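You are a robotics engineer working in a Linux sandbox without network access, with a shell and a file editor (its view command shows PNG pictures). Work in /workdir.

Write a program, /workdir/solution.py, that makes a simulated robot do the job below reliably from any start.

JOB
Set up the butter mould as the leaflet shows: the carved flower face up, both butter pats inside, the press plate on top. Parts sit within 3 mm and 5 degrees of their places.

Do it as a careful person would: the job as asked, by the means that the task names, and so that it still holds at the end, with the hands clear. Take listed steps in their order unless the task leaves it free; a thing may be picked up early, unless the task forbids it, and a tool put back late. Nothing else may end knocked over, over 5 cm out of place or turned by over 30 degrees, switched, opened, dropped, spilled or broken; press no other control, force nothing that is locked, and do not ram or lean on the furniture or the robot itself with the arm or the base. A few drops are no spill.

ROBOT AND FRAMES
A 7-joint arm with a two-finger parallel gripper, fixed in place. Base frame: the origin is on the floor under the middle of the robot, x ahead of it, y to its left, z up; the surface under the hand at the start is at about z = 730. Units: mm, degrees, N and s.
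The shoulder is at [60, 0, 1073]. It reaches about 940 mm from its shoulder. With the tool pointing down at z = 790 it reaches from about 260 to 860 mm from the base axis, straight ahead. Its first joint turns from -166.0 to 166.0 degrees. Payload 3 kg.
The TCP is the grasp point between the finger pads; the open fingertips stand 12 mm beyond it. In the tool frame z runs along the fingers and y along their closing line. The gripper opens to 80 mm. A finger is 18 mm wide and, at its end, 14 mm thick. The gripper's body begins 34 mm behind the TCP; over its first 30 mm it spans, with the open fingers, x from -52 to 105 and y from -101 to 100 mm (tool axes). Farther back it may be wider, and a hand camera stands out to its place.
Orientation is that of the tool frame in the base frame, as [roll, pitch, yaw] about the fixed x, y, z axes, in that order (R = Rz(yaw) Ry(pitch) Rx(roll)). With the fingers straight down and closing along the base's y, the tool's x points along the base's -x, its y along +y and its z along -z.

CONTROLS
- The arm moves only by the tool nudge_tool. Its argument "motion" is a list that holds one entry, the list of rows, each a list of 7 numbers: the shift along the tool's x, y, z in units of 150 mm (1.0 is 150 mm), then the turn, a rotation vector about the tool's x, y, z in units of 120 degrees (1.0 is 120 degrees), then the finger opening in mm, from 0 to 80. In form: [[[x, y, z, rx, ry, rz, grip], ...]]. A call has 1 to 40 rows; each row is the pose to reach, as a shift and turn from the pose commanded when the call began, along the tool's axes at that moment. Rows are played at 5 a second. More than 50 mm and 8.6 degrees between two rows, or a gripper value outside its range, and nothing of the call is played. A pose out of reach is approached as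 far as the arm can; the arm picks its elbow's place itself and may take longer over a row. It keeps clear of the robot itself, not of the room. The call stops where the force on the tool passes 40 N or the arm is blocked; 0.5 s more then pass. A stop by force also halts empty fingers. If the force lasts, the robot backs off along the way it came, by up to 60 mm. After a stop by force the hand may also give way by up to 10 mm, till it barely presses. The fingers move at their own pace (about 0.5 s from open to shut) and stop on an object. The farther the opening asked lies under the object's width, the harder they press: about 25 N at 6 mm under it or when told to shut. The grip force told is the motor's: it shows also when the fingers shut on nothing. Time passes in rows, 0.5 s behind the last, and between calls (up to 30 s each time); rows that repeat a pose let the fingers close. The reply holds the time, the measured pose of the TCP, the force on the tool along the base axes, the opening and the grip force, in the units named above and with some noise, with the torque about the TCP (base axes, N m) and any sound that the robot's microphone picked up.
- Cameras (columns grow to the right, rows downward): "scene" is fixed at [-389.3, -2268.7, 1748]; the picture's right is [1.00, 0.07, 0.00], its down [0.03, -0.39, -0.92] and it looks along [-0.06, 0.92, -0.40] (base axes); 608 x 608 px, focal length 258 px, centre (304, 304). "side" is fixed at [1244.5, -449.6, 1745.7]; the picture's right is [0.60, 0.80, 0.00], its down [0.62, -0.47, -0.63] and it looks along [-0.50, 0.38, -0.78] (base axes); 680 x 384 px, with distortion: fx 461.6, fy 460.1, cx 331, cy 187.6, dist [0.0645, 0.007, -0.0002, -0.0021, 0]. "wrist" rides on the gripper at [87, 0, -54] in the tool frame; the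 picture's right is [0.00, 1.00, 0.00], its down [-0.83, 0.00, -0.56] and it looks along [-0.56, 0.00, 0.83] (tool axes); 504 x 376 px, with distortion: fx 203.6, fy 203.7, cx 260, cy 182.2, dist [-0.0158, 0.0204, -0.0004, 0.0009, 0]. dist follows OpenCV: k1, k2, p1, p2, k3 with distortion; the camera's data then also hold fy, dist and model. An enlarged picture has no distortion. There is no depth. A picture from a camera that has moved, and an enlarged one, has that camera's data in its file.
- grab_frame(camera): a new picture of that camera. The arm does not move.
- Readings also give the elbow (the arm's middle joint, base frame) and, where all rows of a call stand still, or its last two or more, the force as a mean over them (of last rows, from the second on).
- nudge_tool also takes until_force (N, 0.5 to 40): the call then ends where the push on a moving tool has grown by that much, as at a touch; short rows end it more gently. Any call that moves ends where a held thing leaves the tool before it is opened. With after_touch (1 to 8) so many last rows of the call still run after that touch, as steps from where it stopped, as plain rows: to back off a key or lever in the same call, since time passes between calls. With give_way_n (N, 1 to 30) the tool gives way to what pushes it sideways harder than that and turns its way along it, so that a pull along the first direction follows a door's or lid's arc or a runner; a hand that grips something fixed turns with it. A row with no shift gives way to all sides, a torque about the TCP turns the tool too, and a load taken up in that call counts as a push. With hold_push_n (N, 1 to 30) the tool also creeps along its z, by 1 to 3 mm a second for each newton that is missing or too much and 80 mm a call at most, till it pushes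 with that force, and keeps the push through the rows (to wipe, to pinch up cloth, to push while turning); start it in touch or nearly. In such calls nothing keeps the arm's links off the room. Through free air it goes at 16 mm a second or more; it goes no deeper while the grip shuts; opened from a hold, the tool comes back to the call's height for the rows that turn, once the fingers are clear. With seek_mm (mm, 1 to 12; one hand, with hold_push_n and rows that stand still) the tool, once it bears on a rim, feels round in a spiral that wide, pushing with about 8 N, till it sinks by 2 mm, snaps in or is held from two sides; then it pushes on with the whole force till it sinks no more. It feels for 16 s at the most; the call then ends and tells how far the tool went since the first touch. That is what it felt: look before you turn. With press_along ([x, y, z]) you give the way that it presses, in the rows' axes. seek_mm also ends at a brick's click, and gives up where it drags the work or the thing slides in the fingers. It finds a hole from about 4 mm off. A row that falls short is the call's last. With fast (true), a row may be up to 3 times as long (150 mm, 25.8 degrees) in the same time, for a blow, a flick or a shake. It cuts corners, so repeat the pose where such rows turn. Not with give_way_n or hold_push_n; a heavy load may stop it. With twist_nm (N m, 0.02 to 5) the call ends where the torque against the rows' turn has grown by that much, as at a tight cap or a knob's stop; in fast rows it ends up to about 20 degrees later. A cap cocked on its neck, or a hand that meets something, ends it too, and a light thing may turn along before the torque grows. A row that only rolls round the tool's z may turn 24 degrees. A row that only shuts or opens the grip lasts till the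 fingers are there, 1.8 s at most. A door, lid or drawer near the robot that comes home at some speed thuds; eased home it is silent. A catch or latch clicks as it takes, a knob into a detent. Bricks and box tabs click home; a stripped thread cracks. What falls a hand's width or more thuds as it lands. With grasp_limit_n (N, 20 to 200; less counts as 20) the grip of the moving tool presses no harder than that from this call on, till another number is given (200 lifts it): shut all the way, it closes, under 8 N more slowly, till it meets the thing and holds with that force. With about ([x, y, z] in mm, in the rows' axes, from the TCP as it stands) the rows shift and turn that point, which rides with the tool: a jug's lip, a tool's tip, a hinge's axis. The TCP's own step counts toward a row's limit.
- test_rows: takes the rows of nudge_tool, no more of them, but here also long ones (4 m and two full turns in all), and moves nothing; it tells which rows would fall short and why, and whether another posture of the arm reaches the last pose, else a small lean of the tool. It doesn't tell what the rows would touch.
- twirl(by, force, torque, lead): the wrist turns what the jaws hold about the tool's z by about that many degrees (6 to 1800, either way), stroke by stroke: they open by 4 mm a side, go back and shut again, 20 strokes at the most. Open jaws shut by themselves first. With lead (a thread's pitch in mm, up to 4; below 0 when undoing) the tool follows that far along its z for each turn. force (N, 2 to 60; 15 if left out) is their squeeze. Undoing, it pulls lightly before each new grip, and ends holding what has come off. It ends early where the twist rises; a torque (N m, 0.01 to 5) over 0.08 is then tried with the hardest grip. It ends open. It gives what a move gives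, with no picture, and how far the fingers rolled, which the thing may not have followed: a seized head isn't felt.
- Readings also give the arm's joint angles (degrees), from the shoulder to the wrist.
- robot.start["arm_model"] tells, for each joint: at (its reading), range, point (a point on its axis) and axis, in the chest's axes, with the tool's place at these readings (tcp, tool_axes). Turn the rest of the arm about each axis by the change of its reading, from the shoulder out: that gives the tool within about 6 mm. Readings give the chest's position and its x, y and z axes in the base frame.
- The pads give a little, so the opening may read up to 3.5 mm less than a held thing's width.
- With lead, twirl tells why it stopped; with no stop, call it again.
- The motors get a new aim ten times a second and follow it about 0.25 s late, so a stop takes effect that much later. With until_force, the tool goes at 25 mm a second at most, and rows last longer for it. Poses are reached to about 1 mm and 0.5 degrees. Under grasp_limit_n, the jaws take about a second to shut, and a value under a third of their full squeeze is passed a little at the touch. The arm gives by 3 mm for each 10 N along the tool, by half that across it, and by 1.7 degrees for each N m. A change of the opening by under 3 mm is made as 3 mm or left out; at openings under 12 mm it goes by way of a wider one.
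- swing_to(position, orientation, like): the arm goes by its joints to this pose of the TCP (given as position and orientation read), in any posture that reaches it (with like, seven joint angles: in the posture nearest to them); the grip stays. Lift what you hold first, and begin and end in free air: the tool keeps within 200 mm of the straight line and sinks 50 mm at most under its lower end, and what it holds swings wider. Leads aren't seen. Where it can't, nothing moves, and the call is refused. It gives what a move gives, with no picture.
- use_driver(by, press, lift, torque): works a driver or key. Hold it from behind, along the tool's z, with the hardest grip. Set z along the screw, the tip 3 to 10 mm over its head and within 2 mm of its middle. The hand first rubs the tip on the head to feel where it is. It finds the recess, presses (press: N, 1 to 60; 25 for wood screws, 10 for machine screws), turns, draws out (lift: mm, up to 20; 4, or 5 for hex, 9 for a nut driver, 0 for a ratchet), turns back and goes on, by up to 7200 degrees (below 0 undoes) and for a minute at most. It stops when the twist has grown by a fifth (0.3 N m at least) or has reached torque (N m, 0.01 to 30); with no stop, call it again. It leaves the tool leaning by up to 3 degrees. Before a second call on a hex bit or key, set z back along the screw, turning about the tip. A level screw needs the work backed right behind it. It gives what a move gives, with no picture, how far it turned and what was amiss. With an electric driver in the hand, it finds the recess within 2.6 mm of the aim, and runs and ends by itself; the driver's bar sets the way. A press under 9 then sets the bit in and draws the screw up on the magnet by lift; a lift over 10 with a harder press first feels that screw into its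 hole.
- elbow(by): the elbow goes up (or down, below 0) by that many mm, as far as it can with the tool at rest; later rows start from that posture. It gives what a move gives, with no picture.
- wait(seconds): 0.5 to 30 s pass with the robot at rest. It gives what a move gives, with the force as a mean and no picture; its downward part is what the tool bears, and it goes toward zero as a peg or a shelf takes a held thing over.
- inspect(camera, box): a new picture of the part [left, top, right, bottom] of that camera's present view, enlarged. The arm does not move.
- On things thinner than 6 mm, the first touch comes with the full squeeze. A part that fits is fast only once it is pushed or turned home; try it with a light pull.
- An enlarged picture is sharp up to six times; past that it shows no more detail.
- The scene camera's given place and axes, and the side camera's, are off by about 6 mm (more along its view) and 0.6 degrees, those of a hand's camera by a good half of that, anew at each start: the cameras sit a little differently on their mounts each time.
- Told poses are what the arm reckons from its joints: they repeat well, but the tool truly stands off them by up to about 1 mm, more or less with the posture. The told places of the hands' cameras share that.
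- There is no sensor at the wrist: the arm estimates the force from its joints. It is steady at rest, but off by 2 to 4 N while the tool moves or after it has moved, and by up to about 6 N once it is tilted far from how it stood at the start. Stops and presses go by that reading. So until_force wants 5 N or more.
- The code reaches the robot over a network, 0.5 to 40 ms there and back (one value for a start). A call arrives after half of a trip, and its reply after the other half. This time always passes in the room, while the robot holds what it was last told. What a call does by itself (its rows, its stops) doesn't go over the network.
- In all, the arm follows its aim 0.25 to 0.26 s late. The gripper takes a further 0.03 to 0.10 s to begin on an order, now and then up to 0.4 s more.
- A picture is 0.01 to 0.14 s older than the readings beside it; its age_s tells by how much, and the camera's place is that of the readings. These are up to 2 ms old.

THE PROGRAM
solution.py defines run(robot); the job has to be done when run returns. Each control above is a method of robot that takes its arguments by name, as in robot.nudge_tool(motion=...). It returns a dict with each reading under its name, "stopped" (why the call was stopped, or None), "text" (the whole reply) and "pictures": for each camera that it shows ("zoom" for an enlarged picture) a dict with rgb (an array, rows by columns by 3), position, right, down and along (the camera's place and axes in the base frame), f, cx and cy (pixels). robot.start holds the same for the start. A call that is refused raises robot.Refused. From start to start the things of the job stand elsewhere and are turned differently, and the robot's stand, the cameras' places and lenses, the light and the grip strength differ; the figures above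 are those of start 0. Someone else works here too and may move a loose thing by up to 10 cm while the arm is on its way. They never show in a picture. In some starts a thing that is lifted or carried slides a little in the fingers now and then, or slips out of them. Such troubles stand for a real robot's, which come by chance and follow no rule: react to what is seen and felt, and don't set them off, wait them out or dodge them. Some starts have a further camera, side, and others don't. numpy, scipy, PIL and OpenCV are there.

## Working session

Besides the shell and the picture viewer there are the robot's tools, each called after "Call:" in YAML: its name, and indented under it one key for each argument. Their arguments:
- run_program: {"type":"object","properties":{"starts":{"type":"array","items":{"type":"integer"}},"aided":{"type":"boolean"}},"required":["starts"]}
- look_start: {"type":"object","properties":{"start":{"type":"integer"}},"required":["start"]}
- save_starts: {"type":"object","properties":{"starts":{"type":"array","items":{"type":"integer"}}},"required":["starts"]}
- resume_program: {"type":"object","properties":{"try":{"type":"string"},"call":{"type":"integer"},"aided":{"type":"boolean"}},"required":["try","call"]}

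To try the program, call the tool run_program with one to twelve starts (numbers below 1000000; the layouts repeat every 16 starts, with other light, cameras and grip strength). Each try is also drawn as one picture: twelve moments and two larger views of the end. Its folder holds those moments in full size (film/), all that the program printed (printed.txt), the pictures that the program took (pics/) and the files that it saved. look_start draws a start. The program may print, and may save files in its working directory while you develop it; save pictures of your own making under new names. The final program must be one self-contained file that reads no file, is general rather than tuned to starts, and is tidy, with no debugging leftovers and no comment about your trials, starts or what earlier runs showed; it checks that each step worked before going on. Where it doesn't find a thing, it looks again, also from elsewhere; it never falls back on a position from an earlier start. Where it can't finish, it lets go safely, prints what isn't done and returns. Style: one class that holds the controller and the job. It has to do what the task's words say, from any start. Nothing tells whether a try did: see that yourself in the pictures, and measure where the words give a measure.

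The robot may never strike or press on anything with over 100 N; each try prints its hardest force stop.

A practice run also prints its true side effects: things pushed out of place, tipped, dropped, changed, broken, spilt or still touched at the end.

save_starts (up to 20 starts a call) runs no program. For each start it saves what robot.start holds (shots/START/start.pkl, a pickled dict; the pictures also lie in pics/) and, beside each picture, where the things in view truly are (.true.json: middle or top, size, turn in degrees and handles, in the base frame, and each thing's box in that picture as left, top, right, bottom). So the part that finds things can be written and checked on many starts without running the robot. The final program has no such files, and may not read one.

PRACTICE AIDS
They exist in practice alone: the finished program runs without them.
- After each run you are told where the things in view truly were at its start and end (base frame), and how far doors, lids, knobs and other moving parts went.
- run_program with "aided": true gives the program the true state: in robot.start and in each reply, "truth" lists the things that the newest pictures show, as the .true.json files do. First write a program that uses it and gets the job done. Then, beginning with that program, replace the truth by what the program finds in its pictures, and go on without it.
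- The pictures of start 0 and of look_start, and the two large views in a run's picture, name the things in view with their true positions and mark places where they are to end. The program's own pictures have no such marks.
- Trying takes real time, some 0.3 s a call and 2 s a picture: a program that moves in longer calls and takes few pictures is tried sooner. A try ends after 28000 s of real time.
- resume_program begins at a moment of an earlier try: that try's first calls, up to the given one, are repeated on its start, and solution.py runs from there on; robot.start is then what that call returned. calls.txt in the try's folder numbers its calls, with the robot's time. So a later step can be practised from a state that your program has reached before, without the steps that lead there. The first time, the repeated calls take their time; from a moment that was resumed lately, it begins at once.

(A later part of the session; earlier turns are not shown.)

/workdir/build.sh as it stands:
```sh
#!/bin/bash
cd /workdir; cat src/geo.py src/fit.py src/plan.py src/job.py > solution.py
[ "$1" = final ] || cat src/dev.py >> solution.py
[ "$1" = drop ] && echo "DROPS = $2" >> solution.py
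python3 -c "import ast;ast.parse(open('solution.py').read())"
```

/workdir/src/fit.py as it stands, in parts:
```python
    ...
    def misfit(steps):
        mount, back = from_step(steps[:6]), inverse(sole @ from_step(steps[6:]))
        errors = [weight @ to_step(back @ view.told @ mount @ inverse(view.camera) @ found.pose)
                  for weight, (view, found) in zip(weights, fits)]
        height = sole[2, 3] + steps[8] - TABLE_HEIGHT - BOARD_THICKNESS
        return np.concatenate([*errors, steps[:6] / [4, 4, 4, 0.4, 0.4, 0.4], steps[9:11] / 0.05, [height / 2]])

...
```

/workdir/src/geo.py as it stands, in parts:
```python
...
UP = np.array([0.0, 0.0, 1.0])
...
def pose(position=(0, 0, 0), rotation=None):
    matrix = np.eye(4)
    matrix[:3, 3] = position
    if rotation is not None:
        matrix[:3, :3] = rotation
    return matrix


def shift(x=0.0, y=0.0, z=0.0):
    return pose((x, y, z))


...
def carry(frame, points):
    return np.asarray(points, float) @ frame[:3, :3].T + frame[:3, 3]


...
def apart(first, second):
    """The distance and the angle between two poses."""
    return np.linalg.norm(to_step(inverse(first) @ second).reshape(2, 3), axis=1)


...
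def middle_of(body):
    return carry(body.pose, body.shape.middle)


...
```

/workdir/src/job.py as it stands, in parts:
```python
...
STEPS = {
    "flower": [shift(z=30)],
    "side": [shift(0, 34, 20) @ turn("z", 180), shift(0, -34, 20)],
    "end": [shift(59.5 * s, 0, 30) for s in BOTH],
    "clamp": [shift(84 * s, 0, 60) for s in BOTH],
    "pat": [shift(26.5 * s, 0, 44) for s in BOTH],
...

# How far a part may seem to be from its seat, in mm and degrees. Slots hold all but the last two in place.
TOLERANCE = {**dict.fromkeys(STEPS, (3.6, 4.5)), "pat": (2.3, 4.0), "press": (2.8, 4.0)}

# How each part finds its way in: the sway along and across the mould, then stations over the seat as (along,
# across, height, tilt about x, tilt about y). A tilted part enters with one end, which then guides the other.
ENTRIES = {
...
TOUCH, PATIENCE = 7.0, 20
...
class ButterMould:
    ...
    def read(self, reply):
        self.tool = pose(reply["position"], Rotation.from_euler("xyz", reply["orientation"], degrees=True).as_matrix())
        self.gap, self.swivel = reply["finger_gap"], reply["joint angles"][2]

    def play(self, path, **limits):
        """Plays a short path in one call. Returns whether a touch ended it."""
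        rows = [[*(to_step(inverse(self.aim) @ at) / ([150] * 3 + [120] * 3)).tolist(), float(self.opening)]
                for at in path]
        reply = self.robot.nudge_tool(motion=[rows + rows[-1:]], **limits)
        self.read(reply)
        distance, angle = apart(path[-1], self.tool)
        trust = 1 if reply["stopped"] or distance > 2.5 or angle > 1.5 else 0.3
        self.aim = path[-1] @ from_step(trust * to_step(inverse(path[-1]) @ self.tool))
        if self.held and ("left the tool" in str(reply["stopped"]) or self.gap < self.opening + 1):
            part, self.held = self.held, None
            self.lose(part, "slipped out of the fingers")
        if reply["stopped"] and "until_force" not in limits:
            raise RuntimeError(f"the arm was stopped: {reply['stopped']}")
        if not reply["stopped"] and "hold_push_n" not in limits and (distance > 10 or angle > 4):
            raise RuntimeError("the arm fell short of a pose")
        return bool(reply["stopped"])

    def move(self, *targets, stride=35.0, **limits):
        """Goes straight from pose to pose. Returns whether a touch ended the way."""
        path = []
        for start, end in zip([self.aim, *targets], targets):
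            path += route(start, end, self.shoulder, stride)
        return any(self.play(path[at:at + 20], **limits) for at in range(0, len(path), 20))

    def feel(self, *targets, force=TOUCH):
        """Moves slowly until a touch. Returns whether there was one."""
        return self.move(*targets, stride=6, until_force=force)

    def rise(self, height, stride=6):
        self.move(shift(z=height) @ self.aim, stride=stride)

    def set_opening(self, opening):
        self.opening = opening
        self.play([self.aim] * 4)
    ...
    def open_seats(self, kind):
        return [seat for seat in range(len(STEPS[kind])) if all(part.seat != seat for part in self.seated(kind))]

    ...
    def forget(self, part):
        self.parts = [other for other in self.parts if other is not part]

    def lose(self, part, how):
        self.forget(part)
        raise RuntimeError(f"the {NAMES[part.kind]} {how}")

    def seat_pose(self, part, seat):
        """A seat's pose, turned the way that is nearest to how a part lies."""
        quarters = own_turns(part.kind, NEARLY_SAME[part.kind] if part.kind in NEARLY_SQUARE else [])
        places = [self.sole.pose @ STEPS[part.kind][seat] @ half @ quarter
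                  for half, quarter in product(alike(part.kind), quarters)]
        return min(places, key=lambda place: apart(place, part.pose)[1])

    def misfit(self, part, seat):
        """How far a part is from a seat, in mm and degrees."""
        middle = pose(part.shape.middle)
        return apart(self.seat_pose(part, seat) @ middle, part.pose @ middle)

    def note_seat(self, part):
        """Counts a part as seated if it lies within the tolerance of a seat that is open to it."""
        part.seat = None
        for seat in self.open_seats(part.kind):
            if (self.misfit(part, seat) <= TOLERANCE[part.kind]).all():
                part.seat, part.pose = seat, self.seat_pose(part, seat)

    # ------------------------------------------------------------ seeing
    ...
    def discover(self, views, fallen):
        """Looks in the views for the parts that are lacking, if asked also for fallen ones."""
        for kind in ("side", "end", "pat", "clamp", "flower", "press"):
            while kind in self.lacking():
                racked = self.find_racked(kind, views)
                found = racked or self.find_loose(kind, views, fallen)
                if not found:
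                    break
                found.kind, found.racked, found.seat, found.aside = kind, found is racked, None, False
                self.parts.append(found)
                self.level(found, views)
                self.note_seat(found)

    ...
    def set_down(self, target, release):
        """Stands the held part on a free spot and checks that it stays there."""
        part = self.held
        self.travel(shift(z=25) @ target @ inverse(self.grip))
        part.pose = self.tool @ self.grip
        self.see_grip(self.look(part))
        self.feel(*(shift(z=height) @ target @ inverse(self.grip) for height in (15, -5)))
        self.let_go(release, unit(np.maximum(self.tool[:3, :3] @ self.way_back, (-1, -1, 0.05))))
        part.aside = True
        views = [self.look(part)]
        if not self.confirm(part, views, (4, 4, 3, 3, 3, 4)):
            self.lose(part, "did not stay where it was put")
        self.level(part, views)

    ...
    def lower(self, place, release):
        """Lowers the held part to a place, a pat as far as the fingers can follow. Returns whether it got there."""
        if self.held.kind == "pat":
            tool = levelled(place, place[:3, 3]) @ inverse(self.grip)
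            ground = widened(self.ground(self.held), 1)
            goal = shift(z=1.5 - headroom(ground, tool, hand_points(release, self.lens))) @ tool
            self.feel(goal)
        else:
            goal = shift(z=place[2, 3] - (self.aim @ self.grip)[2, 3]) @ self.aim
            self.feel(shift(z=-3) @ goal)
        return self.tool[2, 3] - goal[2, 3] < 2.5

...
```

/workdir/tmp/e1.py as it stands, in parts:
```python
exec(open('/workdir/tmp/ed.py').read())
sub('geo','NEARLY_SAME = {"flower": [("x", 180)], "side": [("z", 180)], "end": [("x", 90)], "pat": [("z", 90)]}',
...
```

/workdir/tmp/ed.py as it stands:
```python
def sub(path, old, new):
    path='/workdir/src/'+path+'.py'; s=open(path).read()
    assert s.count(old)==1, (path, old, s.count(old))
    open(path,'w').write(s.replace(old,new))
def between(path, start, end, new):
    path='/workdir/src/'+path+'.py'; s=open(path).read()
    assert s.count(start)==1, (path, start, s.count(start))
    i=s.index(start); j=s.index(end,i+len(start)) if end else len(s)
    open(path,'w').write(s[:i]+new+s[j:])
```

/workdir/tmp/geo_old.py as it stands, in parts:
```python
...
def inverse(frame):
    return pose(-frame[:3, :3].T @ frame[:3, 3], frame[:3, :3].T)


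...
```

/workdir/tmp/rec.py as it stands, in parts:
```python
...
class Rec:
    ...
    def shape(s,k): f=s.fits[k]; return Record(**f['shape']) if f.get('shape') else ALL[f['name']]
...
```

```bash
cd /workdir; n=$(grep -n "> advance pat" runs/028_start20/log.txt | head -1 | cut -d: -f1); tail -n +$n runs/028_start20/log.txt | grep -v "^      fit\|misfit\|^   [a-z]\|^! build\|^! adv\|^> find_loose" | cut -c1-190 | awk '/^    play/ && !/gap=4|gap=5|stopped/ {next} {print}' | head -70
```

```text
> advance pat t=988 call=525 cpu=114
< plan cost=2.35 grip=[ 0.   0.  40.5  0.   0.  90. ] w=49 open=73.0 rel=61 target=[26.61  0.03 70.   -0.    0.   -0.  ]
< plan cost=2.36 grip=[ 0.   0.  40.5  0.   0.  90. ] w=49 open=73.0 rel=61 target=[-26.39   0.03  70.    -0.     0.    -0.  ]
< plan cost=2.34 grip=[  0.    0.   40.5  -0.   -0.  -90. ] w=49 open=73.0 rel=61 target=[ 26.61   0.03  70.     0.     0.   180.  ]
< plan cost=2.36 grip=[  0.    0.   40.5  -0.   -0.  -90. ] w=49 open=73.0 rel=61 target=[-26.39   0.03  70.     0.     0.   180.  ]
> pick pat   t=988 call=525 cpu=116
< plan cost=2.35 grip=[ 0.   0.  40.5  0.   0.  90. ] w=49 open=73.0 rel=61 target=[26.61  0.03 70.   -0.    0.   -0.  ]
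    play 4 [218.22   5.89  40.11] err [-0.43  0.47  0.01] gap=47.2 g=8.0 F=[-0.4, -1.1, -0.7] str=618 J=[2, 50, -10, 88, 12, 43, -13] 
    play 5 [218.59   5.2   57.91] err [0.4  0.03 0.21] gap=47.2 g=8.0 F=[-0.6, -0.7, -0.3] str=615 J=[2, 48, -10, 89, 11, 44, -13] 
< pick gap=47.2 at [754.39 -81.43 739.51   0.     0.   -89.9 ]
> insert  0 t=1007 call=532 cpu=117
    play 13 [ 27.14   0.08 170.93] err [ 0.55 -0.58 -0.06] gap=47.2 g=7.8 F=[0.7, -1.5, -2.3] str=611 J=[18, 36, -10, 91, 8, 54, 4] 
< see_work seat [26.43  0.19 44.   -0.    0.   -0.06] grip [-0.66  1.07 40.55  0.   -0.   90.  ]
    play 3 u [ 26.03   0.8  156.3 ] err [ 0.46 -0.26  0.25] gap=47.2 g=8.0 F=[0.2, -1.6, -1.5] str=611 J=[18, 38, -10, 91, 8, 52, 4] 
< see_work seat [26.67  0.31 44.   -0.   -0.    0.01] grip [-1.14  1.24 40.24  0.   -0.   90.04]
    play 3 u [ 26.01   1.44 141.66] err [ 0.11 -0.48 -0.42] gap=47.2 g=7.9 F=[0.8, -2.9, -0.6] str=611 J=[18, 39, -10, 91, 8, 51, 4] 
< see_work seat [26.67  0.27 44.    0.    0.   -0.09] grip [-1.07  1.67 39.58  0.   -0.   90.05]
    play 3 u [ 25.98   2.12 131.8 ] err [-0.18 -0.38 -0.22] gap=47.2 g=7.8 F=[0.8, -3.2, -0.4] str=612 J=[17, 40, -10, 90, 8, 50, 4] 
< see_work seat [26.73  0.26 44.    0.    0.   -0.02] grip [-1.02  1.51 39.45  0.   -0.   90.02]
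> lower   t=1016 call=540 cpu=118
    play 4 u [ 25.74   1.09 109.38] err [ 0.59 -0.04  0.13] gap=47.2 g=8.6 F=[0.5, -0.3, -1.8] str=611 J=[17, 42, -9, 91, 8, 48, 4] 
< lower True [26.76 -0.37 69.92  0.08 -0.01  0.08]
< insert held at [26.76 -0.37 69.92  0.08 -0.01  0.08]
> let_go  t=1017 call=541 cpu=118
> check_placed pat 0 t=1022 call=544 cpu=118
> check_mould t=1022 call=544 cpu=118
> advance pat t=1035 call=556 cpu=120
< plan cost=2.36 grip=[  0.    0.   40.5  -0.   -0.  -90. ] w=49 open=73.0 rel=61 target=[-26.44   0.06  70.     0.    -0.   180.  ]
> pick pat   t=1035 call=556 cpu=121
< plan cost=2.36 grip=[  0.    0.   40.5  -0.   -0.  -90. ] w=49 open=73.0 rel=61 target=[-26.44   0.06  70.     0.    -0.   180.  ]
    play 4 [267.79 -64.37  40.47] err [-0.36  0.2  -0.06] gap=46.9 g=9.0 F=[-1.1, -1.0, -0.3] str=558 J=[4, 42, -16, 105, 19, 36, -17] 
    play 5 [267.63 -64.43  58.17] err [-0.13  0.32  0.26] gap=46.9 g=8.7 F=[-1.3, -2.3, -1.7] str=555 J=[4, 40, -17, 106, 18, 37, -16] 
! pick: RuntimeError('the butter pat slipped out of the fingers')
> free_hand t=1054 call=564 cpu=121
    play 4 [267.63 -64.43  58.07] err [-0.09  0.23  0.28] gap=54.9 g=0.1 F=[-1.3, -2.3, -0.8] str=555 J=[4, 40, -17, 106, 18, 37, -16] 
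    play 11 [268.07 -64.6  159.97] err [ 0.31 -0.09  0.4 ] gap=54.9 g=0.0 F=[-2.3, -1.2, 1.0] str=552 J=[8, 29, -22, 107, 14, 47, -14] 
> build  t=1058 call=566 cpu=121
> survey  t=1058 call=566 cpu=121
< find_loose pat [267.85 -65.64   2.07  -0.62   1.1   -7.64] mid [ 684.49 -131.43  762.6 ] s=1.00 c=1.00 e=0.41 n=325
< survey 
> advance pat t=1090 call=590 cpu=137
< plan cost=2.36 grip=[ 0.   0.  40.5  0.   0.  90. ] w=49 open=73.0 rel=61 target=[-26.42   0.07  70.     0.     0.    -0.  ]
> pick pat   t=1090 call=590 cpu=137
< plan cost=2.36 grip=[ 0.   0.  40.5  0.   0.  90. ] w=49 open=73.0 rel=61 target=[-26.42   0.07  70.     0.     0.    -0.  ]
    play 4 [269.09 -64.69  40.56] err [-0.24 -0.46 -0.09] gap=47.2 g=9.2 F=[0.0, -1.4, 1.2] str=558 J=[3, 42, -15, 105, 18, 35, -16] 
    play 5 [268.55 -64.54  58.96] err [-0.2   0.29 -0.46] gap=46.9 g=9.1 F=[-0.6, -1.2, -1.2] str=555 J=[4, 40, -16, 106, 17, 37, -16] 
! pick: RuntimeError('the butter pat slipped out of the fingers')
> free_hand t=1117 call=596 cpu=138
    play 4 [268.55 -64.64  58.96] err [-0.04  0.19 -0.32] gap=54.9 g=0.1 F=[-0.5, -1.2, -0.2] str=555 J=[4, 40, -16, 106, 17, 37, -16] 
    play 11 [269.07 -63.88 160.66] err [-0.55 -0.01 -0.2 ] gap=54.9 g=0.2 F=[1.3, -1.3, -0.8] str=552 J=[7, 29, -21, 106, 14, 47, -14] 
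> build  t=1122 call=598 cpu=138
> survey  t=1122 call=598 cpu=138
< find_loose pat [268.39 -65.21   1.95   2.21   0.46 172.7 ] mid [ 684.63 -132.17  762.94] s=1.00 c=1.00 e=0.41 n=318
< survey 
> advance pat t=1154 call=622 cpu=155
< plan cost=2.36 grip=[  0.    0.   40.5  -0.   -0.  -90. ] w=49 open=73.0 rel=61 target=[-26.41   0.04  70.    -0.    -0.   180.  ]
> pick pat   t=1154 call=622 cpu=156
< plan cost=2.36 grip=[  0.    0.   40.5  -0.   -0.  -90. ] w=49 open=73.0 rel=61 target=[-26.41   0.04  70.    -0.    -0.   180.  ]
    play 4 [269.82 -64.65  39.6 ] err [ 0.03 -0.36  0.26] gap=46.9 g=9.0 F=[-0.1, 0.1, 1.0] str=558 J=[0, 42, -12, 105, 14, 35, -14] 
    play 5 [269.59 -64.71  58.  ] err [ 0.16  0.03 -0.22] gap=46.9 g=8.9 F=[-1.5, 0.1, -1.9] str=555 J=[1, 39, -13, 106, 14, 36, -14] 
! pick: RuntimeError('the butter pat slipped out of the fingers')
> free_hand t=1183 call=628 cpu=157
    play 4 [269.59 -64.71  57.9 ] err [ 0.11  0.02 -0.05] gap=54.9 g=0.0 F=[-1.4, 0.1, -0.9] str=555 J=[1, 39, -13, 106, 14, 36, -14] 
    play 11 [270.26 -64.45 160.2 ] err [-0.06 -0.27 -0.2 ] gap=54.9 g=0.1 F=[-0.6, -0.6, 1.0] str=552 J=[2, 28, -16, 107, 10, 46, -12] 
> build  t=1187 call=630 cpu=157
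> survey  t=1187 call=630 cpu=157
< find_loose pat [269.59 -65.88   2.12  -0.87   1.17  -7.44] mid [ 684.3  -133.35  762.7 ] s=1.00 c=1.00 e=0.41 n=323
< survey 
> advance pat t=1219 call=653 cpu=173
< plan cost=2.36 grip=[ 0.   0.  40.5  0.   0.  90. ] w=49 open=73.0 rel=61 target=[-26.4    0.06  70.     0.    -0.    -0.  ]
```

```bash
cd /workdir; sed -n 186,204p runs/028_start21/log.txt | cut -c1-260; echo; grep -h -B1 "slipped out" runs/02[3-8]*/log.txt | grep "^    play" | grep -v "gap=46.9" | cut -c1-200 | sed 's/err \[[^]]*\]//; s/J=\[[^]]*\]//' | head -20
```

```text
    play 4 u [-41.94  -0.27  57.99] err [-0.12  0.1   0.07] gap=53.4 g=34.2 F=[0.5, 0.1, -1.3] str=507 J=[-14, 34, 17, 117, -18, 31, -75] 
      fit#89 flower v [25] [-0.32  0.16 39.38  0.08 -0.3   0.06] d [-0.29  0.13  0.25 -0.04 -0.03 -0.05] s=1.00 e=0.03 n=67
      fit#90 flower v [25] [-0.48  0.16 39.36  0.08 -0.37  0.06] d [-0.45  0.13  0.23 -0.04 -0.1  -0.05] s=1.00 e=0.03 n=67
      fit#91 mould v [25] d [-0.31  0.04  0.45  0.01  0.02  0.04] s=0.99 e=0.11 n=108
< see_work seat [ 0.  0. 30.  0.  0. -0.] grip [ -41.53   -0.36   18.83   -0.01    0.2  -179.75]
    play 20 u [-41.96  -0.87  53.42] err [ 0.17 -0.1  -0.35] gap=53.4 g=34.0 F=[2.4, -0.4, 0.1] str=507 J=[-14, 34, 16, 117, -19, 31, -74] 
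    play 5 u [-41.36  -0.67  51.82] err [0.17 0.3  0.  ] gap=53.4 g=34.0 F=[0.6, -0.8, 0.3] str=508 J=[-14, 35, 17, 117, -18, 31, -75] 
      fit#92 flower v [26] [ 0.39 -0.43 32.62 -0.11  0.13  0.05] d [ 0.28 -0.13 -0.24 -0.07 -0.05  0.03] s=1.00 e=0.04 n=68
      fit#93 flower v [26] [ 0.48 -0.43 32.63 -0.11  0.17  0.05] d [ 0.36 -0.13 -0.23 -0.07 -0.01  0.03] s=1.00 e=0.03 n=68
      fit#94 mould v [26] d [-0.06 -0.01  0.22 -0.    0.03  0.01] s=0.99 e=0.16 n=114
< see_work seat [-0.  0. 30. -0.  0. -0.] grip [ -41.79   -0.23   19.1    -0.08    0.31 -179.78]
> lower   t=164 call=86 cpu=69
    play 1 u [-41.2   -0.86  49.45] err [ 0.22  0.41 -3.34] gap=53.4 g=33.9 F=[0.9, 1.3, 2.0] str=508 J=[-14, 35, 17, 117, -18, 30, -75] stopped in row 2: the force on the tool passed its limit at 
< lower True [ 0.55 -0.63 30.25 -0.1   0.12  0.04]
< insert held at [ 0.55 -0.63 30.25 -0.1   0.12  0.04]
> let_go  t=165 call=87 cpu=69
    play 4 [-41.2   -0.86  49.55] err [-0.  -0.  -0.1] gap=66.3 g=0.1 F=[0.6, 1.2, 2.4] str=508 J=[-14, 35, 17, 117, -18, 30, -75] 
    play 3 [-41.01  -1.26  64.15] err [0.2  0.4  0.27] gap=66.3 g=0.1 F=[1.2, 0.4, 1.1] str=505 J=[-15, 33, 17, 118, -18, 32, -75] 
    play 3 [-41.63  -0.76 109.25] err [-0.46 -0.22  0.09] gap=80.0 g=0.0 F=[0.2, 1.0, -0.3] str=502 J=[-17, 28, 20, 118, -15, 36, -77] 

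    play 5 [ 183.25 -168.61   49.02]  gap=45.6 g=0.0 F=[-1.4, -0.9, -2.4] str=412  stopped in row 6: the held thing left the tool; the commande
    play 20 [-317.52  -63.66  133.7 ]  gap=2.5 g=0.0 F=[0.2, 1.0, -1.8] str=577  stopped in row 3: the held thing left the tool; the commande
    play 11 [175.71  96.59  85.65]  gap=46.4 g=0.0 F=[-0.9, 0.6, -0.2] str=667  stopped in row 4: the held thing left the tool; the commande
    play 16 [234.87 -54.98 170.41]  gap=45.9 g=0.0 F=[-1.2, 0.3, -1.5] str=556  stopped in row 7: the held thing left the tool; the commande 
    play 5 [300.52 -49.35  67.24]  gap=6.5 g=0.1 F=[-1.4, -0.5, -1.2] str=545  stopped in row 6: the held thing left the tool; the commande
```

```bash
cd /workdir; for d in runs/02[3-8]*; do grep -h -A0 "^< pick gap=4[5-9]" -B1 $d/log.txt | grep "^    play" | sed 's/.*gap=/gap=/; s/ F=.*//' | tr '\n' ';'; done; echo; grep -n "pick pat" runs/028_start21/log.txt
```

```text
gap=47.2 g=8.6;gap=48.2 g=8.7;gap=47.5 g=5.7;gap=47.5 g=6.2;gap=47.3 g=7.2;gap=47.3 g=6.9;gap=47.5 g=5.9;gap=47.4 g=6.6;gap=47.6 g=5.0;gap=48.8 g=5.1;gap=47.5 g=6.6;gap=47.5 g=5.5;gap=47.5 g=6.5;gap=47.5 g=5.8;gap=47.5 g=5.6;gap=47.6 g=6.3;gap=47.3 g=6.9;gap=47.2 g=8.0;gap=47.2 g=7.2;gap=47.6 g=5.5;gap=47.6 g=6.4;gap=47.4 g=7.0;gap=47.1 g=8.2;gap=47.3 g=6.5;gap=47.3 g=6.6;
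650:> pick pat   t=592 call=331 cpu=90
725:> pick pat   t=643 call=366 cpu=94
```

```bash
cd /workdir; sed -n 333,341p runs/028_start21/calls.txt | cut -c1-150; sed -n 650,664p runs/028_start21/log.txt | cut -c1-150 | grep play; cat > solution.py <<'E'
def run(robot):
    def g(o):
        r=robot.nudge_tool(motion=[[[0,0,0,0,0,0,o]]*5]); return (o, r["finger_gap"], r["grasp_force"])
    for o in (47.5,47,46.5,46,45,43,38):
        a=g(o); g(56); b=g(47); g(56); print(a,'then',b)
    g(73)
    robot.nudge_tool(motion=[[[0,0,-k*0.1,0,0,0,73] for k in range(1,7)]])
    robot.inspect(camera="wrist",box=[160,120,360,320])
E
```

```text
333 600.9 s nudge_tool
334 601.7 s elbow
335 605.0 s nudge_tool
336 605.1 s inspect
337 607.4 s nudge_tool
338 610.3 s nudge_tool
339 612.1 s nudge_tool
340 613.8 s nudge_tool
341 618.0 s nudge_tool
    play 20 [ 167.69 -150.38  178.28] err [-0.52 -0.22  0.33] gap=80.0 g=0.0 F=[0.1, 0.9, 0.8] str=388 J=[5, 2, -27, 142, 2, 36, 17] 
    play 4 [ 196.19 -179.47  154.18] err [0.17 0.12 0.8 ] gap=80.0 g=0.1 F=[0.2, 1.2, 1.1] str=371 J=[3, 3, -30, 145, 3, 32, 42] 
    play 12 u [ 196.27 -179.41   87.28] err [-0.15  0.44  0.24] gap=80.0 g=0.0 F=[1.5, 1.7, 1.9] str=373 J=[5, 16, -29, 145, 20, 23, 30] 
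    play 4 [ 196.27 -179.51   87.38] err [-0.07  0.21  0.07] gap=72.9 g=0.0 F=[1.5, 1.7, 1.9] str=373 J=[5, 16, -29, 145, 20, 23, 30] 
    play 11 u [ 196.37 -179.81   31.18] err [ 0.54 -0.19 -0.18] gap=72.9 g=0.0 F=[1.5, 0.7, 1.3] str=383 J=[-2, 25, -19, 142, 30, 16, 23] 
    play 4 [ 196.57 -179.8    31.28] err [ 0.19 -0.19 -0.23] gap=47.6 g=6.0 F=[1.5, 0.6, 1.5] str=383 J=[-2, 25, -19, 142, 30, 16, 23] 
    play 5 [ 196.3  -179.61   49.28] err [ 0.39  0.06 -0.16] gap=47.6 g=5.5 F=[3.1, -0.1, -1.7] str=379 J=[0, 22, -22, 143, 27, 18, 25] 
```

Call:
resume_program:
  try: "028_start21"
  call: 338

```text
start 21: the program ran to its end; ended at 660 s after 31 calls; force stops 1, the hardest at 40 N; side effects: none; picture: runs/029_start21/film.png
truly, at the start (base frame, mm): carved flower plate middle [768.0, -222.0, 747.0], turned 93.0 degrees; grooved side board middle [687.0, 245.0, 780.0], turned -90.0 degrees; dark end board middle [585.0, 308.0, 775.0], turned -90.0 degrees; red clamp middle [567.0, -263.0, 766.0], turned -150.0 degrees; butter pat middle [470.0, -206.0, 751.0], turned -161.0 degrees; grooved side board middle [743.0, 245.0, 780.0], turned -90.0 degrees; dark end board middle [585.0, 252.0, 775.0], turned -90.0 degrees; red clamp middle [648.0, -298.0, 766.0], turned -32.0 degrees; butter pat middle [646.0, -188.0, 761.0], turned -4.0 degrees; knobbed press plate middle [787.0, -364.0, 767.0], turned 15.0 degrees; butter mould sole middle [650.0, -10.0, 758.0], turned -90.0 degrees; blue work board middle [660.0, -10.0, 743.0], turned -90.0 degrees
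truly, at the end (base frame, mm): carved flower plate middle [650.0, -10.0, 777.0], turned -90.0 degrees; grooved side board middle [615.0, -9.0, 798.0], turned -90.0 degrees; dark end board middle [649.0, 50.0, 803.0], turned -90.0 degrees; red clamp middle [649.0, -92.0, 826.0], turned -90.0 degrees; butter pat middle [470.0, -206.0, 751.0], turned -161.0 degrees; grooved side board middle [683.0, -9.0, 798.0], turned 90.0 degrees; dark end board middle [649.0, -69.0, 803.0], turned -90.0 degrees; red clamp middle [649.0, 74.0, 826.0], turned -90.0 degrees; butter pat middle [646.0, -188.0, 761.0], turned -4.0 degrees; knobbed press plate middle [787.0, -364.0, 767.0], turned 15.0 degrees; butter mould sole middle [650.0, -10.0, 758.0], turned -90.0 degrees; breakfast tray middle [485.0, -300.0, 580.0], turned -90.0 degrees; blue work board middle [660.0, -10.0, 743.0], turned -90.0 degrees; inner cover middle [410.0, -328.0, 447.0], turned -90.0 degrees
(47.5, 45.6, 26.1) then (47, 47.6, 7.0)
(47, 45.2, 27.5) then (47, 45.2, 27.1)
(46.5, 48.0, 4.2) then (47, 48.0, 3.8)
(46, 47.6, 5.5) then (47, 48.0, 4.5)
(45, 47.2, 7.4) then (47, 48.0, 3.3)
(43, 46.4, 13.8) then (47, 45.2, 27.2)
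(38, 44.5, 29.9) then (47, 46.8, 6.2)
```

```bash
cd /workdir; ls runs/029_start21/pics | tail -3; ./build.sh; cp runs/029_start21/pics/$(ls runs/029_start21/pics | grep png | tail -1) tmp/a.png
```

```text
414_zoom.json
414_zoom.png
```

View /workdir/tmp/a.png

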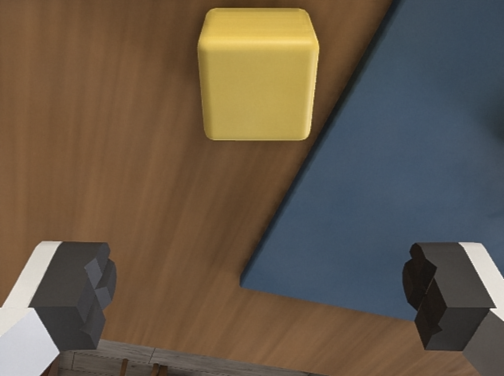

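```bash
cd /workdir; for s in 20 23 24 21; do echo == $s; n=$(grep -n "> advance press" runs/028_start$s/log.txt | tail -1 | cut -d: -f1); tail -n +$n runs/028_start$s/log.txt | grep "see_work\|< lower\|fit#.* press\|< plan" | tail -9 | cut -c1-160; done
```

```text
== 20
< see_work seat [ 0.31  0.18 86.    0.   -0.   -0.06] grip [ -1.33   1.13  39.78   7.47 -14.33  59.63]
      fit#562 press v [216] [  0.22  -0.34 100.23  -0.16   0.09  -0.04] d [ 0.32 -0.76  0.08 -0.1   0.12  0.05] s=0.93 e=0.17 n=114
      fit#563 press v [216] [  0.21  -0.41 100.26  -0.19   0.12  -0.02] d [ 0.31 -0.82  0.11 -0.13  0.14  0.07] s=0.93 e=0.17 n=114
< see_work seat [ 0.22  0.12 86.    0.    0.   -0.08] grip [ -1.73   1.82  39.7    7.49 -14.49  59.58]
      fit#567 press v [217] [ 0.19  0.46 90.55 -0.32  0.31 -0.09] d [-0.25  0.14  0.07 -0.21  0.11 -0.08] s=0.95 e=0.17 n=80
      fit#568 press v [217] [ 0.19  0.42 90.57 -0.36  0.34 -0.07] d [-0.25  0.11  0.09 -0.25  0.14 -0.06] s=0.95 e=0.17 n=80
< see_work seat [ 0.22  0.22 86.    0.   -0.   -0.18] grip [ -1.56   1.53  39.63   7.63 -14.69  59.64]
< lower True [-0.29 -0.5  87.38 -0.41  0.28 -0.32]
      fit#576 press v [219, 221, 223] [ 0.93  2.1  86.81  1.36  0.2  -0.01] d [ 0.19  1.45  0.59  1.25  0.02 -0.31] s=0.89 e=0.25 n=350
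== 23
< see_work seat [ 0.42  0.36 86.   -0.   -0.   -0.07] grip [ -0.84   0.49  40.02  -0.11   0.1  -59.72]
      fit#350 press v [136] [   0.64    0.37  100.02   -0.35   -0.93 -179.83] d [-0.02  0.28 -0.04  0.5  -0.08  0.13] s=0.91 e=0.16 n=108
      fit#351 press v [136] [   0.66    0.27  100.07   -0.15   -1.2  -179.88] d [-0.03  0.39  0.    0.67  0.04  0.07] s=0.91 e=0.16 n=108
< see_work seat [ 0.09  0.38 86.   -0.    0.    0.07] grip [ -0.77   0.56  40.06  -0.61  -0.08 -59.85]
      fit#355 press v [137] [ -0.78   0.74  89.98  -0.1   -0.67 179.92] d [ 0.13 -0.5  -0.17 -0.55  0.06 -0.29] s=0.95 e=0.16 n=74
      fit#356 press v [137] [  -0.82    1.02   89.84   -0.32    1.2  -179.94] d [ 0.18 -0.78 -0.3  -0.89 -0.2  -0.15] s=0.95 e=0.15 n=74
< see_work seat [ 0.39  0.57 86.    0.    0.    0.05] grip [ -0.95   0.67  40.24  -0.08   0.14 -59.56]
< lower True [   0.64    1.14   87.05   -0.01    0.39 -179.98]
      fit#364 press v [139, 141, 143] [  -0.23    1.46   87.58   -0.41    1.28 -179.84] d [-0.64 -1.61  0.91 -0.9  -0.35  0.24] s=0.92 e=0.30 n=352
== 24
< see_work seat [ 0.08 -0.04 86.   -0.   -0.    0.05] grip [ -0.2   -0.63  41.49 -12.43 -11.95 -89.06]
      fit#375 press v [141] [  -0.29    0.35  100.24   -0.49    0.31 -179.9 ] d [ 0.1   0.26  0.2  -0.09 -0.11 -0.01] s=0.91 e=0.21 n=116
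      fit#376 press v [141] [  -0.26    0.45  100.27   -0.56    0.57 -179.88] d [ 0.08  0.16  0.22 -0.26 -0.15  0.01] s=0.91 e=0.22 n=116
< see_work seat [ 0.3  -0.05 86.    0.    0.   -0.07] grip [ -0.23  -0.95  41.29 -12.44 -11.79 -89.04]
      fit#380 press v [142] [  0.45   0.89  90.06  -0.17  -0.91 179.84] d [-0.23 -1.17  0.07 -0.58 -0.04 -0.13] s=0.97 e=0.18 n=82
      fit#381 press v [142] [  0.44   1.05  90.04  -0.18  -1.05 179.82] d [-0.22 -1.32  0.04 -0.68 -0.04 -0.15] s=0.97 e=0.19 n=82
< see_work seat [ 0.37  0.52 86.   -0.   -0.   -0.01] grip [  0.03  -0.2   41.22 -11.99 -11.31 -88.95]
< lower True [  0.5    1.85  86.47   0.07  -0.66 179.89]
      fit#389 press v [144, 146, 148] [   0.07    1.86   86.66   -0.13    1.33 -179.95] d [-0.6  -1.98  1.01 -0.89  0.17  0.02] s=0.92 e=0.22 n=335
== 21
< see_work seat [-0.01  0.09 86.    0.   -0.   -0.03] grip [  0.13   0.14  40.51  -3.88 -15.38 -29.95]
      fit#336 press v [124] [   0.21    0.12  100.1    -0.09   -0.22 -179.9 ] d [ 0.1   0.23  0.16  0.05 -0.21  0.15] s=0.96 e=0.15 n=131
      fit#337 press v [124] [   0.18    0.11  100.14   -0.21   -0.21 -179.88] d [ 0.12  0.24  0.2   0.04 -0.28  0.17] s=0.97 e=0.15 n=131
< see_work seat [-0.14  0.13 86.   -0.    0.    0.05] grip [  0.18  -0.05  40.36  -4.   -15.19 -30.08]
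      fit#341 press v [125] [  -0.55   -0.24   90.07   -0.28    0.51 -179.88] d [ 0.39  0.17 -0.31 -0.1  -0.38  0.05] s=0.95 e=0.13 n=80
      fit#342 press v [125] [  -0.76   -0.01   89.88   -0.52    1.04 -179.84] d [ 0.61 -0.06 -0.49 -0.45 -0.53  0.09] s=0.95 e=0.13 n=81
< see_work seat [-0.2   0.16 86.   -0.    0.    0.08] grip [  0.06  -0.3   40.66  -4.   -14.8  -30.13]
< lower True [  -0.6    -0.3    86.29   -0.24    0.54 -179.87]
      fit#350 press v [127, 129, 131] [  -1.39    0.32   85.76   -0.78    0.91 -179.93] d [ 0.8  -0.69 -0.33 -0.67 -0.24  0.09] s=0.96 e=0.22 n=312
```

```bash
cd /workdir; export OMP_NUM_THREADS=1; tail -32 runs/028_start20/log.txt | grep -v "fit#.*mould" | cut -c1-200 | head -22; python3 tmp/rec.py 028_start20 3 v219 v221 v223 v217 o567 v216
```

```text
      fit#570 side v [217] [  0.3   34.51  20.2    0.05   0.31 179.87] d [-0.3  -0.51  0.2   0.2  -0.03 -0.13] s=0.90 e=0.31 n=20
      fit#571 side v [217] [  0.12 -34.07  20.37   0.2   -0.01  -0.23] d [ 0.12 -0.07  0.37  0.2  -0.01 -0.23] s=0.93 e=0.24 n=115
< see_work seat [ 0.22  0.22 86.    0.   -0.   -0.18] grip [ -1.56   1.53  39.63   7.63 -14.69  59.64]
> lower   t=1315 call=703 cpu=179
    play 2 u [ -1.65   1.33 127.01] err [-1.09  0.07 -4.25] gap=31.8 g=39.9 F=[2.3, -1.1, 1.1] str=581 J=[17, 37, -5, 100, -14, 33, 54] stopped in row 3: the force on the tool changed by as much a
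< lower True [-0.29 -0.5  87.38 -0.41  0.28 -0.32]
< insert held at [-0.29 -0.5  87.38 -0.41  0.28 -0.32]
> let_go  t=1316 call=704 cpu=179
    play 4 [ -1.55   1.32 127.11] err [-0.07 -0.09 -0.08] gap=44.1 g=0.0 F=[2.8, -0.7, 0.8] str=581 J=[17, 37, -5, 100, -14, 33, 54] 
    play 6 [ -1.4    1.45 161.71] err [-0.17 -0.18  0.22] gap=44.1 g=0.1 F=[1.6, -1.7, -0.1] str=581 J=[17, 34, -5, 100, -14, 37, 53] 
    play 3 [ -1.56   1.28 206.61] err [ 0.12 -0.14  0.19] gap=80.1 g=0.1 F=[0.7, 0.2, 0.3] str=583 J=[17, 30, -4, 99, -13, 41, 52] 
> check_placed press 0 t=1321 call=707 cpu=179
> check_mould t=1321 call=707 cpu=179
    play 7 [-28.3  -39.48 291.81] err [-0.05  0.24 -0.14] gap=80.1 g=0.0 F=[-0.8, -0.4, 1.0] str=605 J=[17, 23, -3, 92, 1, 64, 72] 
    play 1 [-27.8  -39.28 291.81] err [-0.58  0.15 -0.14] gap=80.1 g=0.1 F=[-0.6, 0.2, 0.7] str=605 J=[17, 23, -3, 92, 1, 64, 72] 
    play 12 [  8.97 -52.08 291.36] err [0.07 0.64 0.36] gap=80.1 g=0.0 F=[1.3, -0.7, 0.2] str=585 J=[5, 20, 7, 98, -2, 62, -14] 
    play 1 [ 10.07 -51.39 291.46] err [-0.05 -0.66  0.26] gap=80.1 g=0.1 F=[1.1, -0.5, 0.2] str=585 J=[5, 20, 6, 98, -2, 62, -14] 
    play 13 [ 22.81 -10.32 292.05] err [ 0.28 -0.1  -0.34] gap=80.1 g=0.0 F=[-1.3, 1.1, -0.5] str=623 J=[-5, 28, 18, 87, -9, 67, -107] 
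    play 1 [ 22.71 -10.42 292.05] err [ 0.15 -0.07 -0.34] gap=80.1 g=0.1 F=[-1.3, 1.1, -0.5] str=623 J=[-5, 28, 18, 87, -9, 67, -107] 
      fit#576 press v [219, 221, 223] [ 0.93  2.1  86.81  1.36  0.2  -0.01] d [ 0.19  1.45  0.59  1.25  0.02 -0.31] s=0.89 e=0.25 n=350
< misfit press [2.26 1.37]
      fit#577 clamp v [219, 221, 223] [-84.45   0.55  60.73   0.62   1.1    0.07] d [-0.45  0.55  0.73  0.62  1.1   0.07] s=0.95 e=0.35 n=368
```

View /workdir/tmp/a.png

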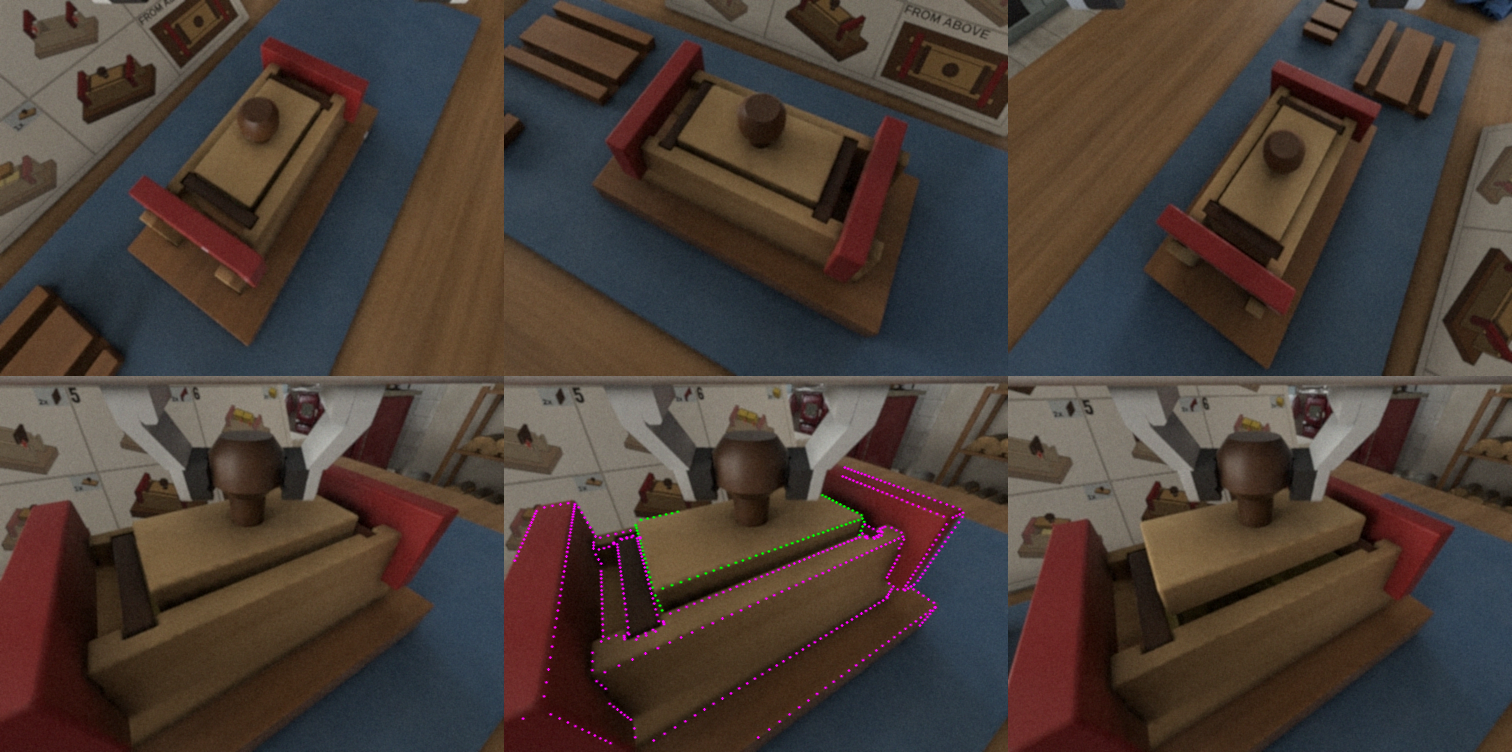

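```bash
cd /workdir; for s in 23 24; do echo == $s; grep -B1 "< misfit" runs/028_start$s/log.txt | grep "fit#" | tail -24 | sed 's/ d \[.*\] s=/ s=/; s/^ *fit#//' | cut -c1-130; done
```

```text
== 23
274 clamp v [103, 105, 107] [-84.97  -0.09  60.27   2.13   0.26 179.43] s=0.97 e=0.29 n=366
275 end v [103, 105, 107] [-59.49   1.16  30.23   0.26   0.25   0.01] s=0.90 e=0.40 n=150
276 end v [103, 105, 107] [58.57 -0.33 31.81 -0.73  0.51  0.28] s=0.90 e=0.37 n=168
305 pat v [114, 116, 118] [23.72  0.5  45.56 -0.3   0.94  0.47] s=0.99 e=0.18 n=97
306 pat v [114, 116, 118] [-27.76   0.65  45.05   0.24  -0.19   0.  ] s=0.99 e=0.10 n=81
307 clamp v [114, 116, 118] [  82.5    -0.31   60.83   -0.73   -0.54 -179.97] s=0.92 e=0.42 n=376
308 clamp v [114, 116, 118] [-84.02   0.    60.44   1.17  -0.02 179.95] s=0.93 e=0.35 n=366
309 end v [114, 116, 118] [-59.59  -2.32  30.05  -0.8   -0.01   0.21] s=0.89 e=0.36 n=144
310 end v [114, 116, 118] [59.73 -1.95 33.26 -2.14 -0.13  0.11] s=0.93 e=0.41 n=170
315 pat v [120, 122, 124] [23.24  0.32 45.59 -0.58  1.69  0.59] s=1.00 e=0.18 n=95
316 pat v [120, 122, 124] [-27.65   0.78  44.99   0.62  -0.46   0.06] s=0.99 e=0.12 n=81
317 clamp v [120, 122, 124] [ 82.58  -0.42  60.84   0.26   0.75 179.97] s=0.91 e=0.43 n=364
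318 clamp v [120, 122, 124] [-84.11   0.04  60.42   1.34  -0.05 179.9 ] s=0.94 e=0.33 n=366
319 end v [120, 122, 124] [-60.47  -1.94  30.01  -0.52   0.76   0.31] s=0.93 e=0.34 n=145
320 end v [120, 122, 124] [59.86 -2.14 33.52 -2.42 -0.34  0.25] s=0.92 e=0.39 n=172
332 pat v [128, 130, 132] [27.44 -1.06 45.13 -0.13 -0.57  0.43] s=0.99 e=0.10 n=93
333 pat v [128, 130, 132] [-27.44   0.59  45.15   0.24  -0.5    0.08] s=1.00 e=0.13 n=87
334 clamp v [128, 130, 132] [  82.39   -0.27   60.67   -0.96   -0.71 -179.93] s=0.94 e=0.41 n=377
335 clamp v [128, 130, 132] [-84.05   0.02  60.43   1.25  -0.18 179.93] s=0.91 e=0.34 n=366
336 end v [128, 130, 132] [-60.61  -2.35  30.16  -0.75   0.94   0.46] s=0.92 e=0.35 n=146
337 end v [128, 130, 132] [59.73 -1.97 33.31 -2.03 -0.14  0.13] s=0.95 e=0.37 n=169
364 press v [139, 141, 143] [  -0.23    1.46   87.58   -0.41    1.28 -179.84] s=0.92 e=0.30 n=352
365 clamp v [139, 141, 143] [  82.4    -0.07   61.36   -1.16    0.31 -179.69] s=0.91 e=0.50 n=375
366 clamp v [139, 141, 143] [-83.99   0.45  60.82   1.11  -0.54 179.78] s=0.93 e=0.38 n=368
== 24
223 end v [80, 82, 84] [-63.11   1.03  31.19   0.9    3.41   0.04] s=0.86 e=0.42 n=166
224 side v [80, 82, 84] [ -0.09 -33.24  19.78   0.42   0.13   0.04] s=0.93 e=0.30 n=611
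225 side v [80, 82, 84] [ -0.27  34.78  20.32   0.2   -1.18 179.94] s=0.93 e=0.31 n=650
251 clamp v [94, 96, 98] [82.45 -0.21 59.64  0.07  0.79  0.68] s=0.90 e=0.41 n=377
252 end v [94, 96, 98] [61.51  0.17 31.09  0.24 -2.11 -0.13] s=0.94 e=0.31 n=164
253 end v [94, 96, 98] [-59.61   1.15  30.8    0.72   0.3   -0.36] s=0.85 e=0.46 n=158
292 clamp v [111, 113, 115] [82.23 -0.09 59.92 -0.29  1.86  0.39] s=0.93 e=0.44 n=378
293 clamp v [111, 113, 115] [-84.83   0.64  60.61  -0.03   0.86  -0.25] s=0.98 e=0.22 n=369
294 end v [111, 113, 115] [60.89  0.93 30.66  0.63 -1.62 -0.12] s=0.93 e=0.35 n=164
295 end v [111, 113, 115] [-59.46   0.6   31.38   0.18   0.66  -0.1 ] s=0.93 e=0.40 n=160
324 pat v [122, 124, 126] [-26.43   0.63  44.68  -1.46   0.15   0.19] s=0.99 e=0.24 n=139
325 clamp v [122, 124, 126] [82.34  0.03 60.22 -0.02  1.22  0.55] s=0.95 e=0.48 n=378
326 clamp v [122, 124, 126] [-84.73   0.53  60.37   0.02   0.83  -0.18] s=0.98 e=0.20 n=366
327 end v [122, 124, 126] [61.41 -1.27 31.88 -1.44 -1.86  0.1 ] s=0.88 e=0.35 n=169
328 end v [122, 124, 126] [-59.4    1.3   30.58   0.97   0.42  -0.37] s=0.96 e=0.40 n=160
357 pat v [133, 135, 137] [  26.18    0.12   44.54   -0.89   -3.64 -179.92] s=0.99 e=0.20 n=107
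358 pat v [133, 135, 137] [-26.69   0.57  44.63  -1.36   0.44   0.3 ] s=0.99 e=0.22 n=108
359 clamp v [133, 135, 137] [82.32  0.14 60.21  0.21  1.28  0.88] s=0.97 e=0.46 n=379
360 clamp v [133, 135, 137] [-84.73   0.52  60.33   0.02   0.83  -0.2 ] s=0.99 e=0.20 n=366
361 end v [133, 135, 137] [61.2   0.99 30.65  0.79 -1.82 -0.18] s=0.90 e=0.38 n=164
362 end v [133, 135, 137] [-59.45   1.12  30.78   0.9    0.54  -0.53] s=0.97 e=0.38 n=161
389 press v [144, 146, 148] [   0.07    1.86   86.66   -0.13    1.33 -179.95] s=0.92 e=0.22 n=335
390 clamp v [144, 146, 148] [82.99  0.11 60.24 -0.23  0.16  0.22] s=0.94 e=0.44 n=345
391 clamp v [144, 146, 148] [-84.47   0.62  60.52   0.44   0.81  -0.17] s=0.98 e=0.26 n=368
```

```bash
cd /workdir; cat > tmp/e2.py <<'E'
exec(open('/workdir/tmp/ed.py').read())
sub('job','''        if self.held and ("left the tool" in str(reply["stopped"]) or self.gap < self.opening + 1):''',
'''        empty = self.gap < self.opening + 1 and reply["grasp_force"] < 2
        if self.held and (empty or "left the tool" in str(reply["stopped"])):''')
sub('job','''    def feel(self, *targets, force=TOUCH):
        """Moves slowly until a touch. Returns whether there was one."""
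        return self.move(*targets, stride=6, until_force=force)
''','''    def feel(self, *targets, force=TOUCH):
        """Moves slowly until a touch. Returns whether there was one."""
        return self.move(*targets, stride=6, until_force=force)

    def land(self, goal):
        """Goes down to a pose at which a touch is due, and gently on a little past it."""
        if not self.feel(shift(z=min(5, self.aim[2, 3] - goal[2, 3])) @ goal):
            self.move(goal, shift(z=-4) @ goal, stride=1.5, until_force=TOUCH)
''')
sub('job','''        self.feel(*(shift(z=height) @ target @ inverse(self.grip) for height in (15, -5)))
''','''        if not self.feel(shift(z=15) @ target @ inverse(self.grip)):
            self.land(target @ inverse(self.grip))
''')
sub('job','''            goal = shift(z=place[2, 3] - (self.aim @ self.grip)[2, 3]) @ self.aim
            self.feel(shift(z=-3) @ goal)
''','''            way = (place - self.aim @ self.grip)[:3, 3]
            goal = pose(way if self.held.kind == "press" else way * UP) @ self.aim
            self.land(goal)
''')
sub('job','''# How far a part may seem to be from its seat, in mm and degrees. Slots hold all but the last two in place.
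TOLERANCE = {**dict.fromkeys(STEPS, (3.6, 4.5)), "pat": (2.3, 4.0), "press": (2.8, 4.0)}
''','''# How far a part may seem to be from its seat, in mm and degrees. Slots hold all but the last two in place.
# Each further check of a part allows a little more, lest noise in the measuring undo what is good.
TOLERANCE = {**dict.fromkeys(STEPS, (3.2, 4.2)), "pat": (2.0, 3.6), "press": (1.9, 3.6)}
SLACK = (0.0, 0.2, 0.4, 0.6, 0.7)
''')
sub('job','''        """How far a part is from a seat, in mm and degrees."""
        middle = pose(part.shape.middle)
        return apart(self.seat_pose(part, seat) @ middle, part.pose @ middle)
''','''        """How far a part is from a seat, in mm and degrees. Height counts less, as views from above tell it less well."""
        place = self.seat_pose(part, seat)
        way = middle_of(part) - carry(place, part.shape.middle)
        return np.array([np.linalg.norm(way * (1, 1, 0.6)), apart(place, part.pose)[1]])
''')
sub('job','''        part.seat = None
        for seat in self.open_seats(part.kind):
            if (self.misfit(part, seat) <= TOLERANCE[part.kind]).all():
                part.seat, part.pose = seat, self.seat_pose(part, seat)
''','''        slack, part.seat = SLACK[min(part.checks, len(SLACK) - 1)], None
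        for seat in self.open_seats(part.kind):
            if (self.misfit(part, seat) - slack <= TOLERANCE[part.kind]).all():
                part.seat, part.pose = seat, self.seat_pose(part, seat)
''')
sub('job','''                found.kind, found.racked, found.seat, found.aside = kind, found is racked, None, False
''','''                vars(found).update(kind=kind, racked=found is racked, seat=None, aside=False, checks=0)
''')
sub('job','''                self.forget(part)
        self.note_seat(part)
''','''                self.forget(part)
        self.note_seat(part)
        part.checks += 1
''')
E
python3 tmp/e2.py; ./build.sh drop "dict(end=1, clamp=1, side=1, flower=1, pat=1, press=1)"
```

```text
(no output)
```

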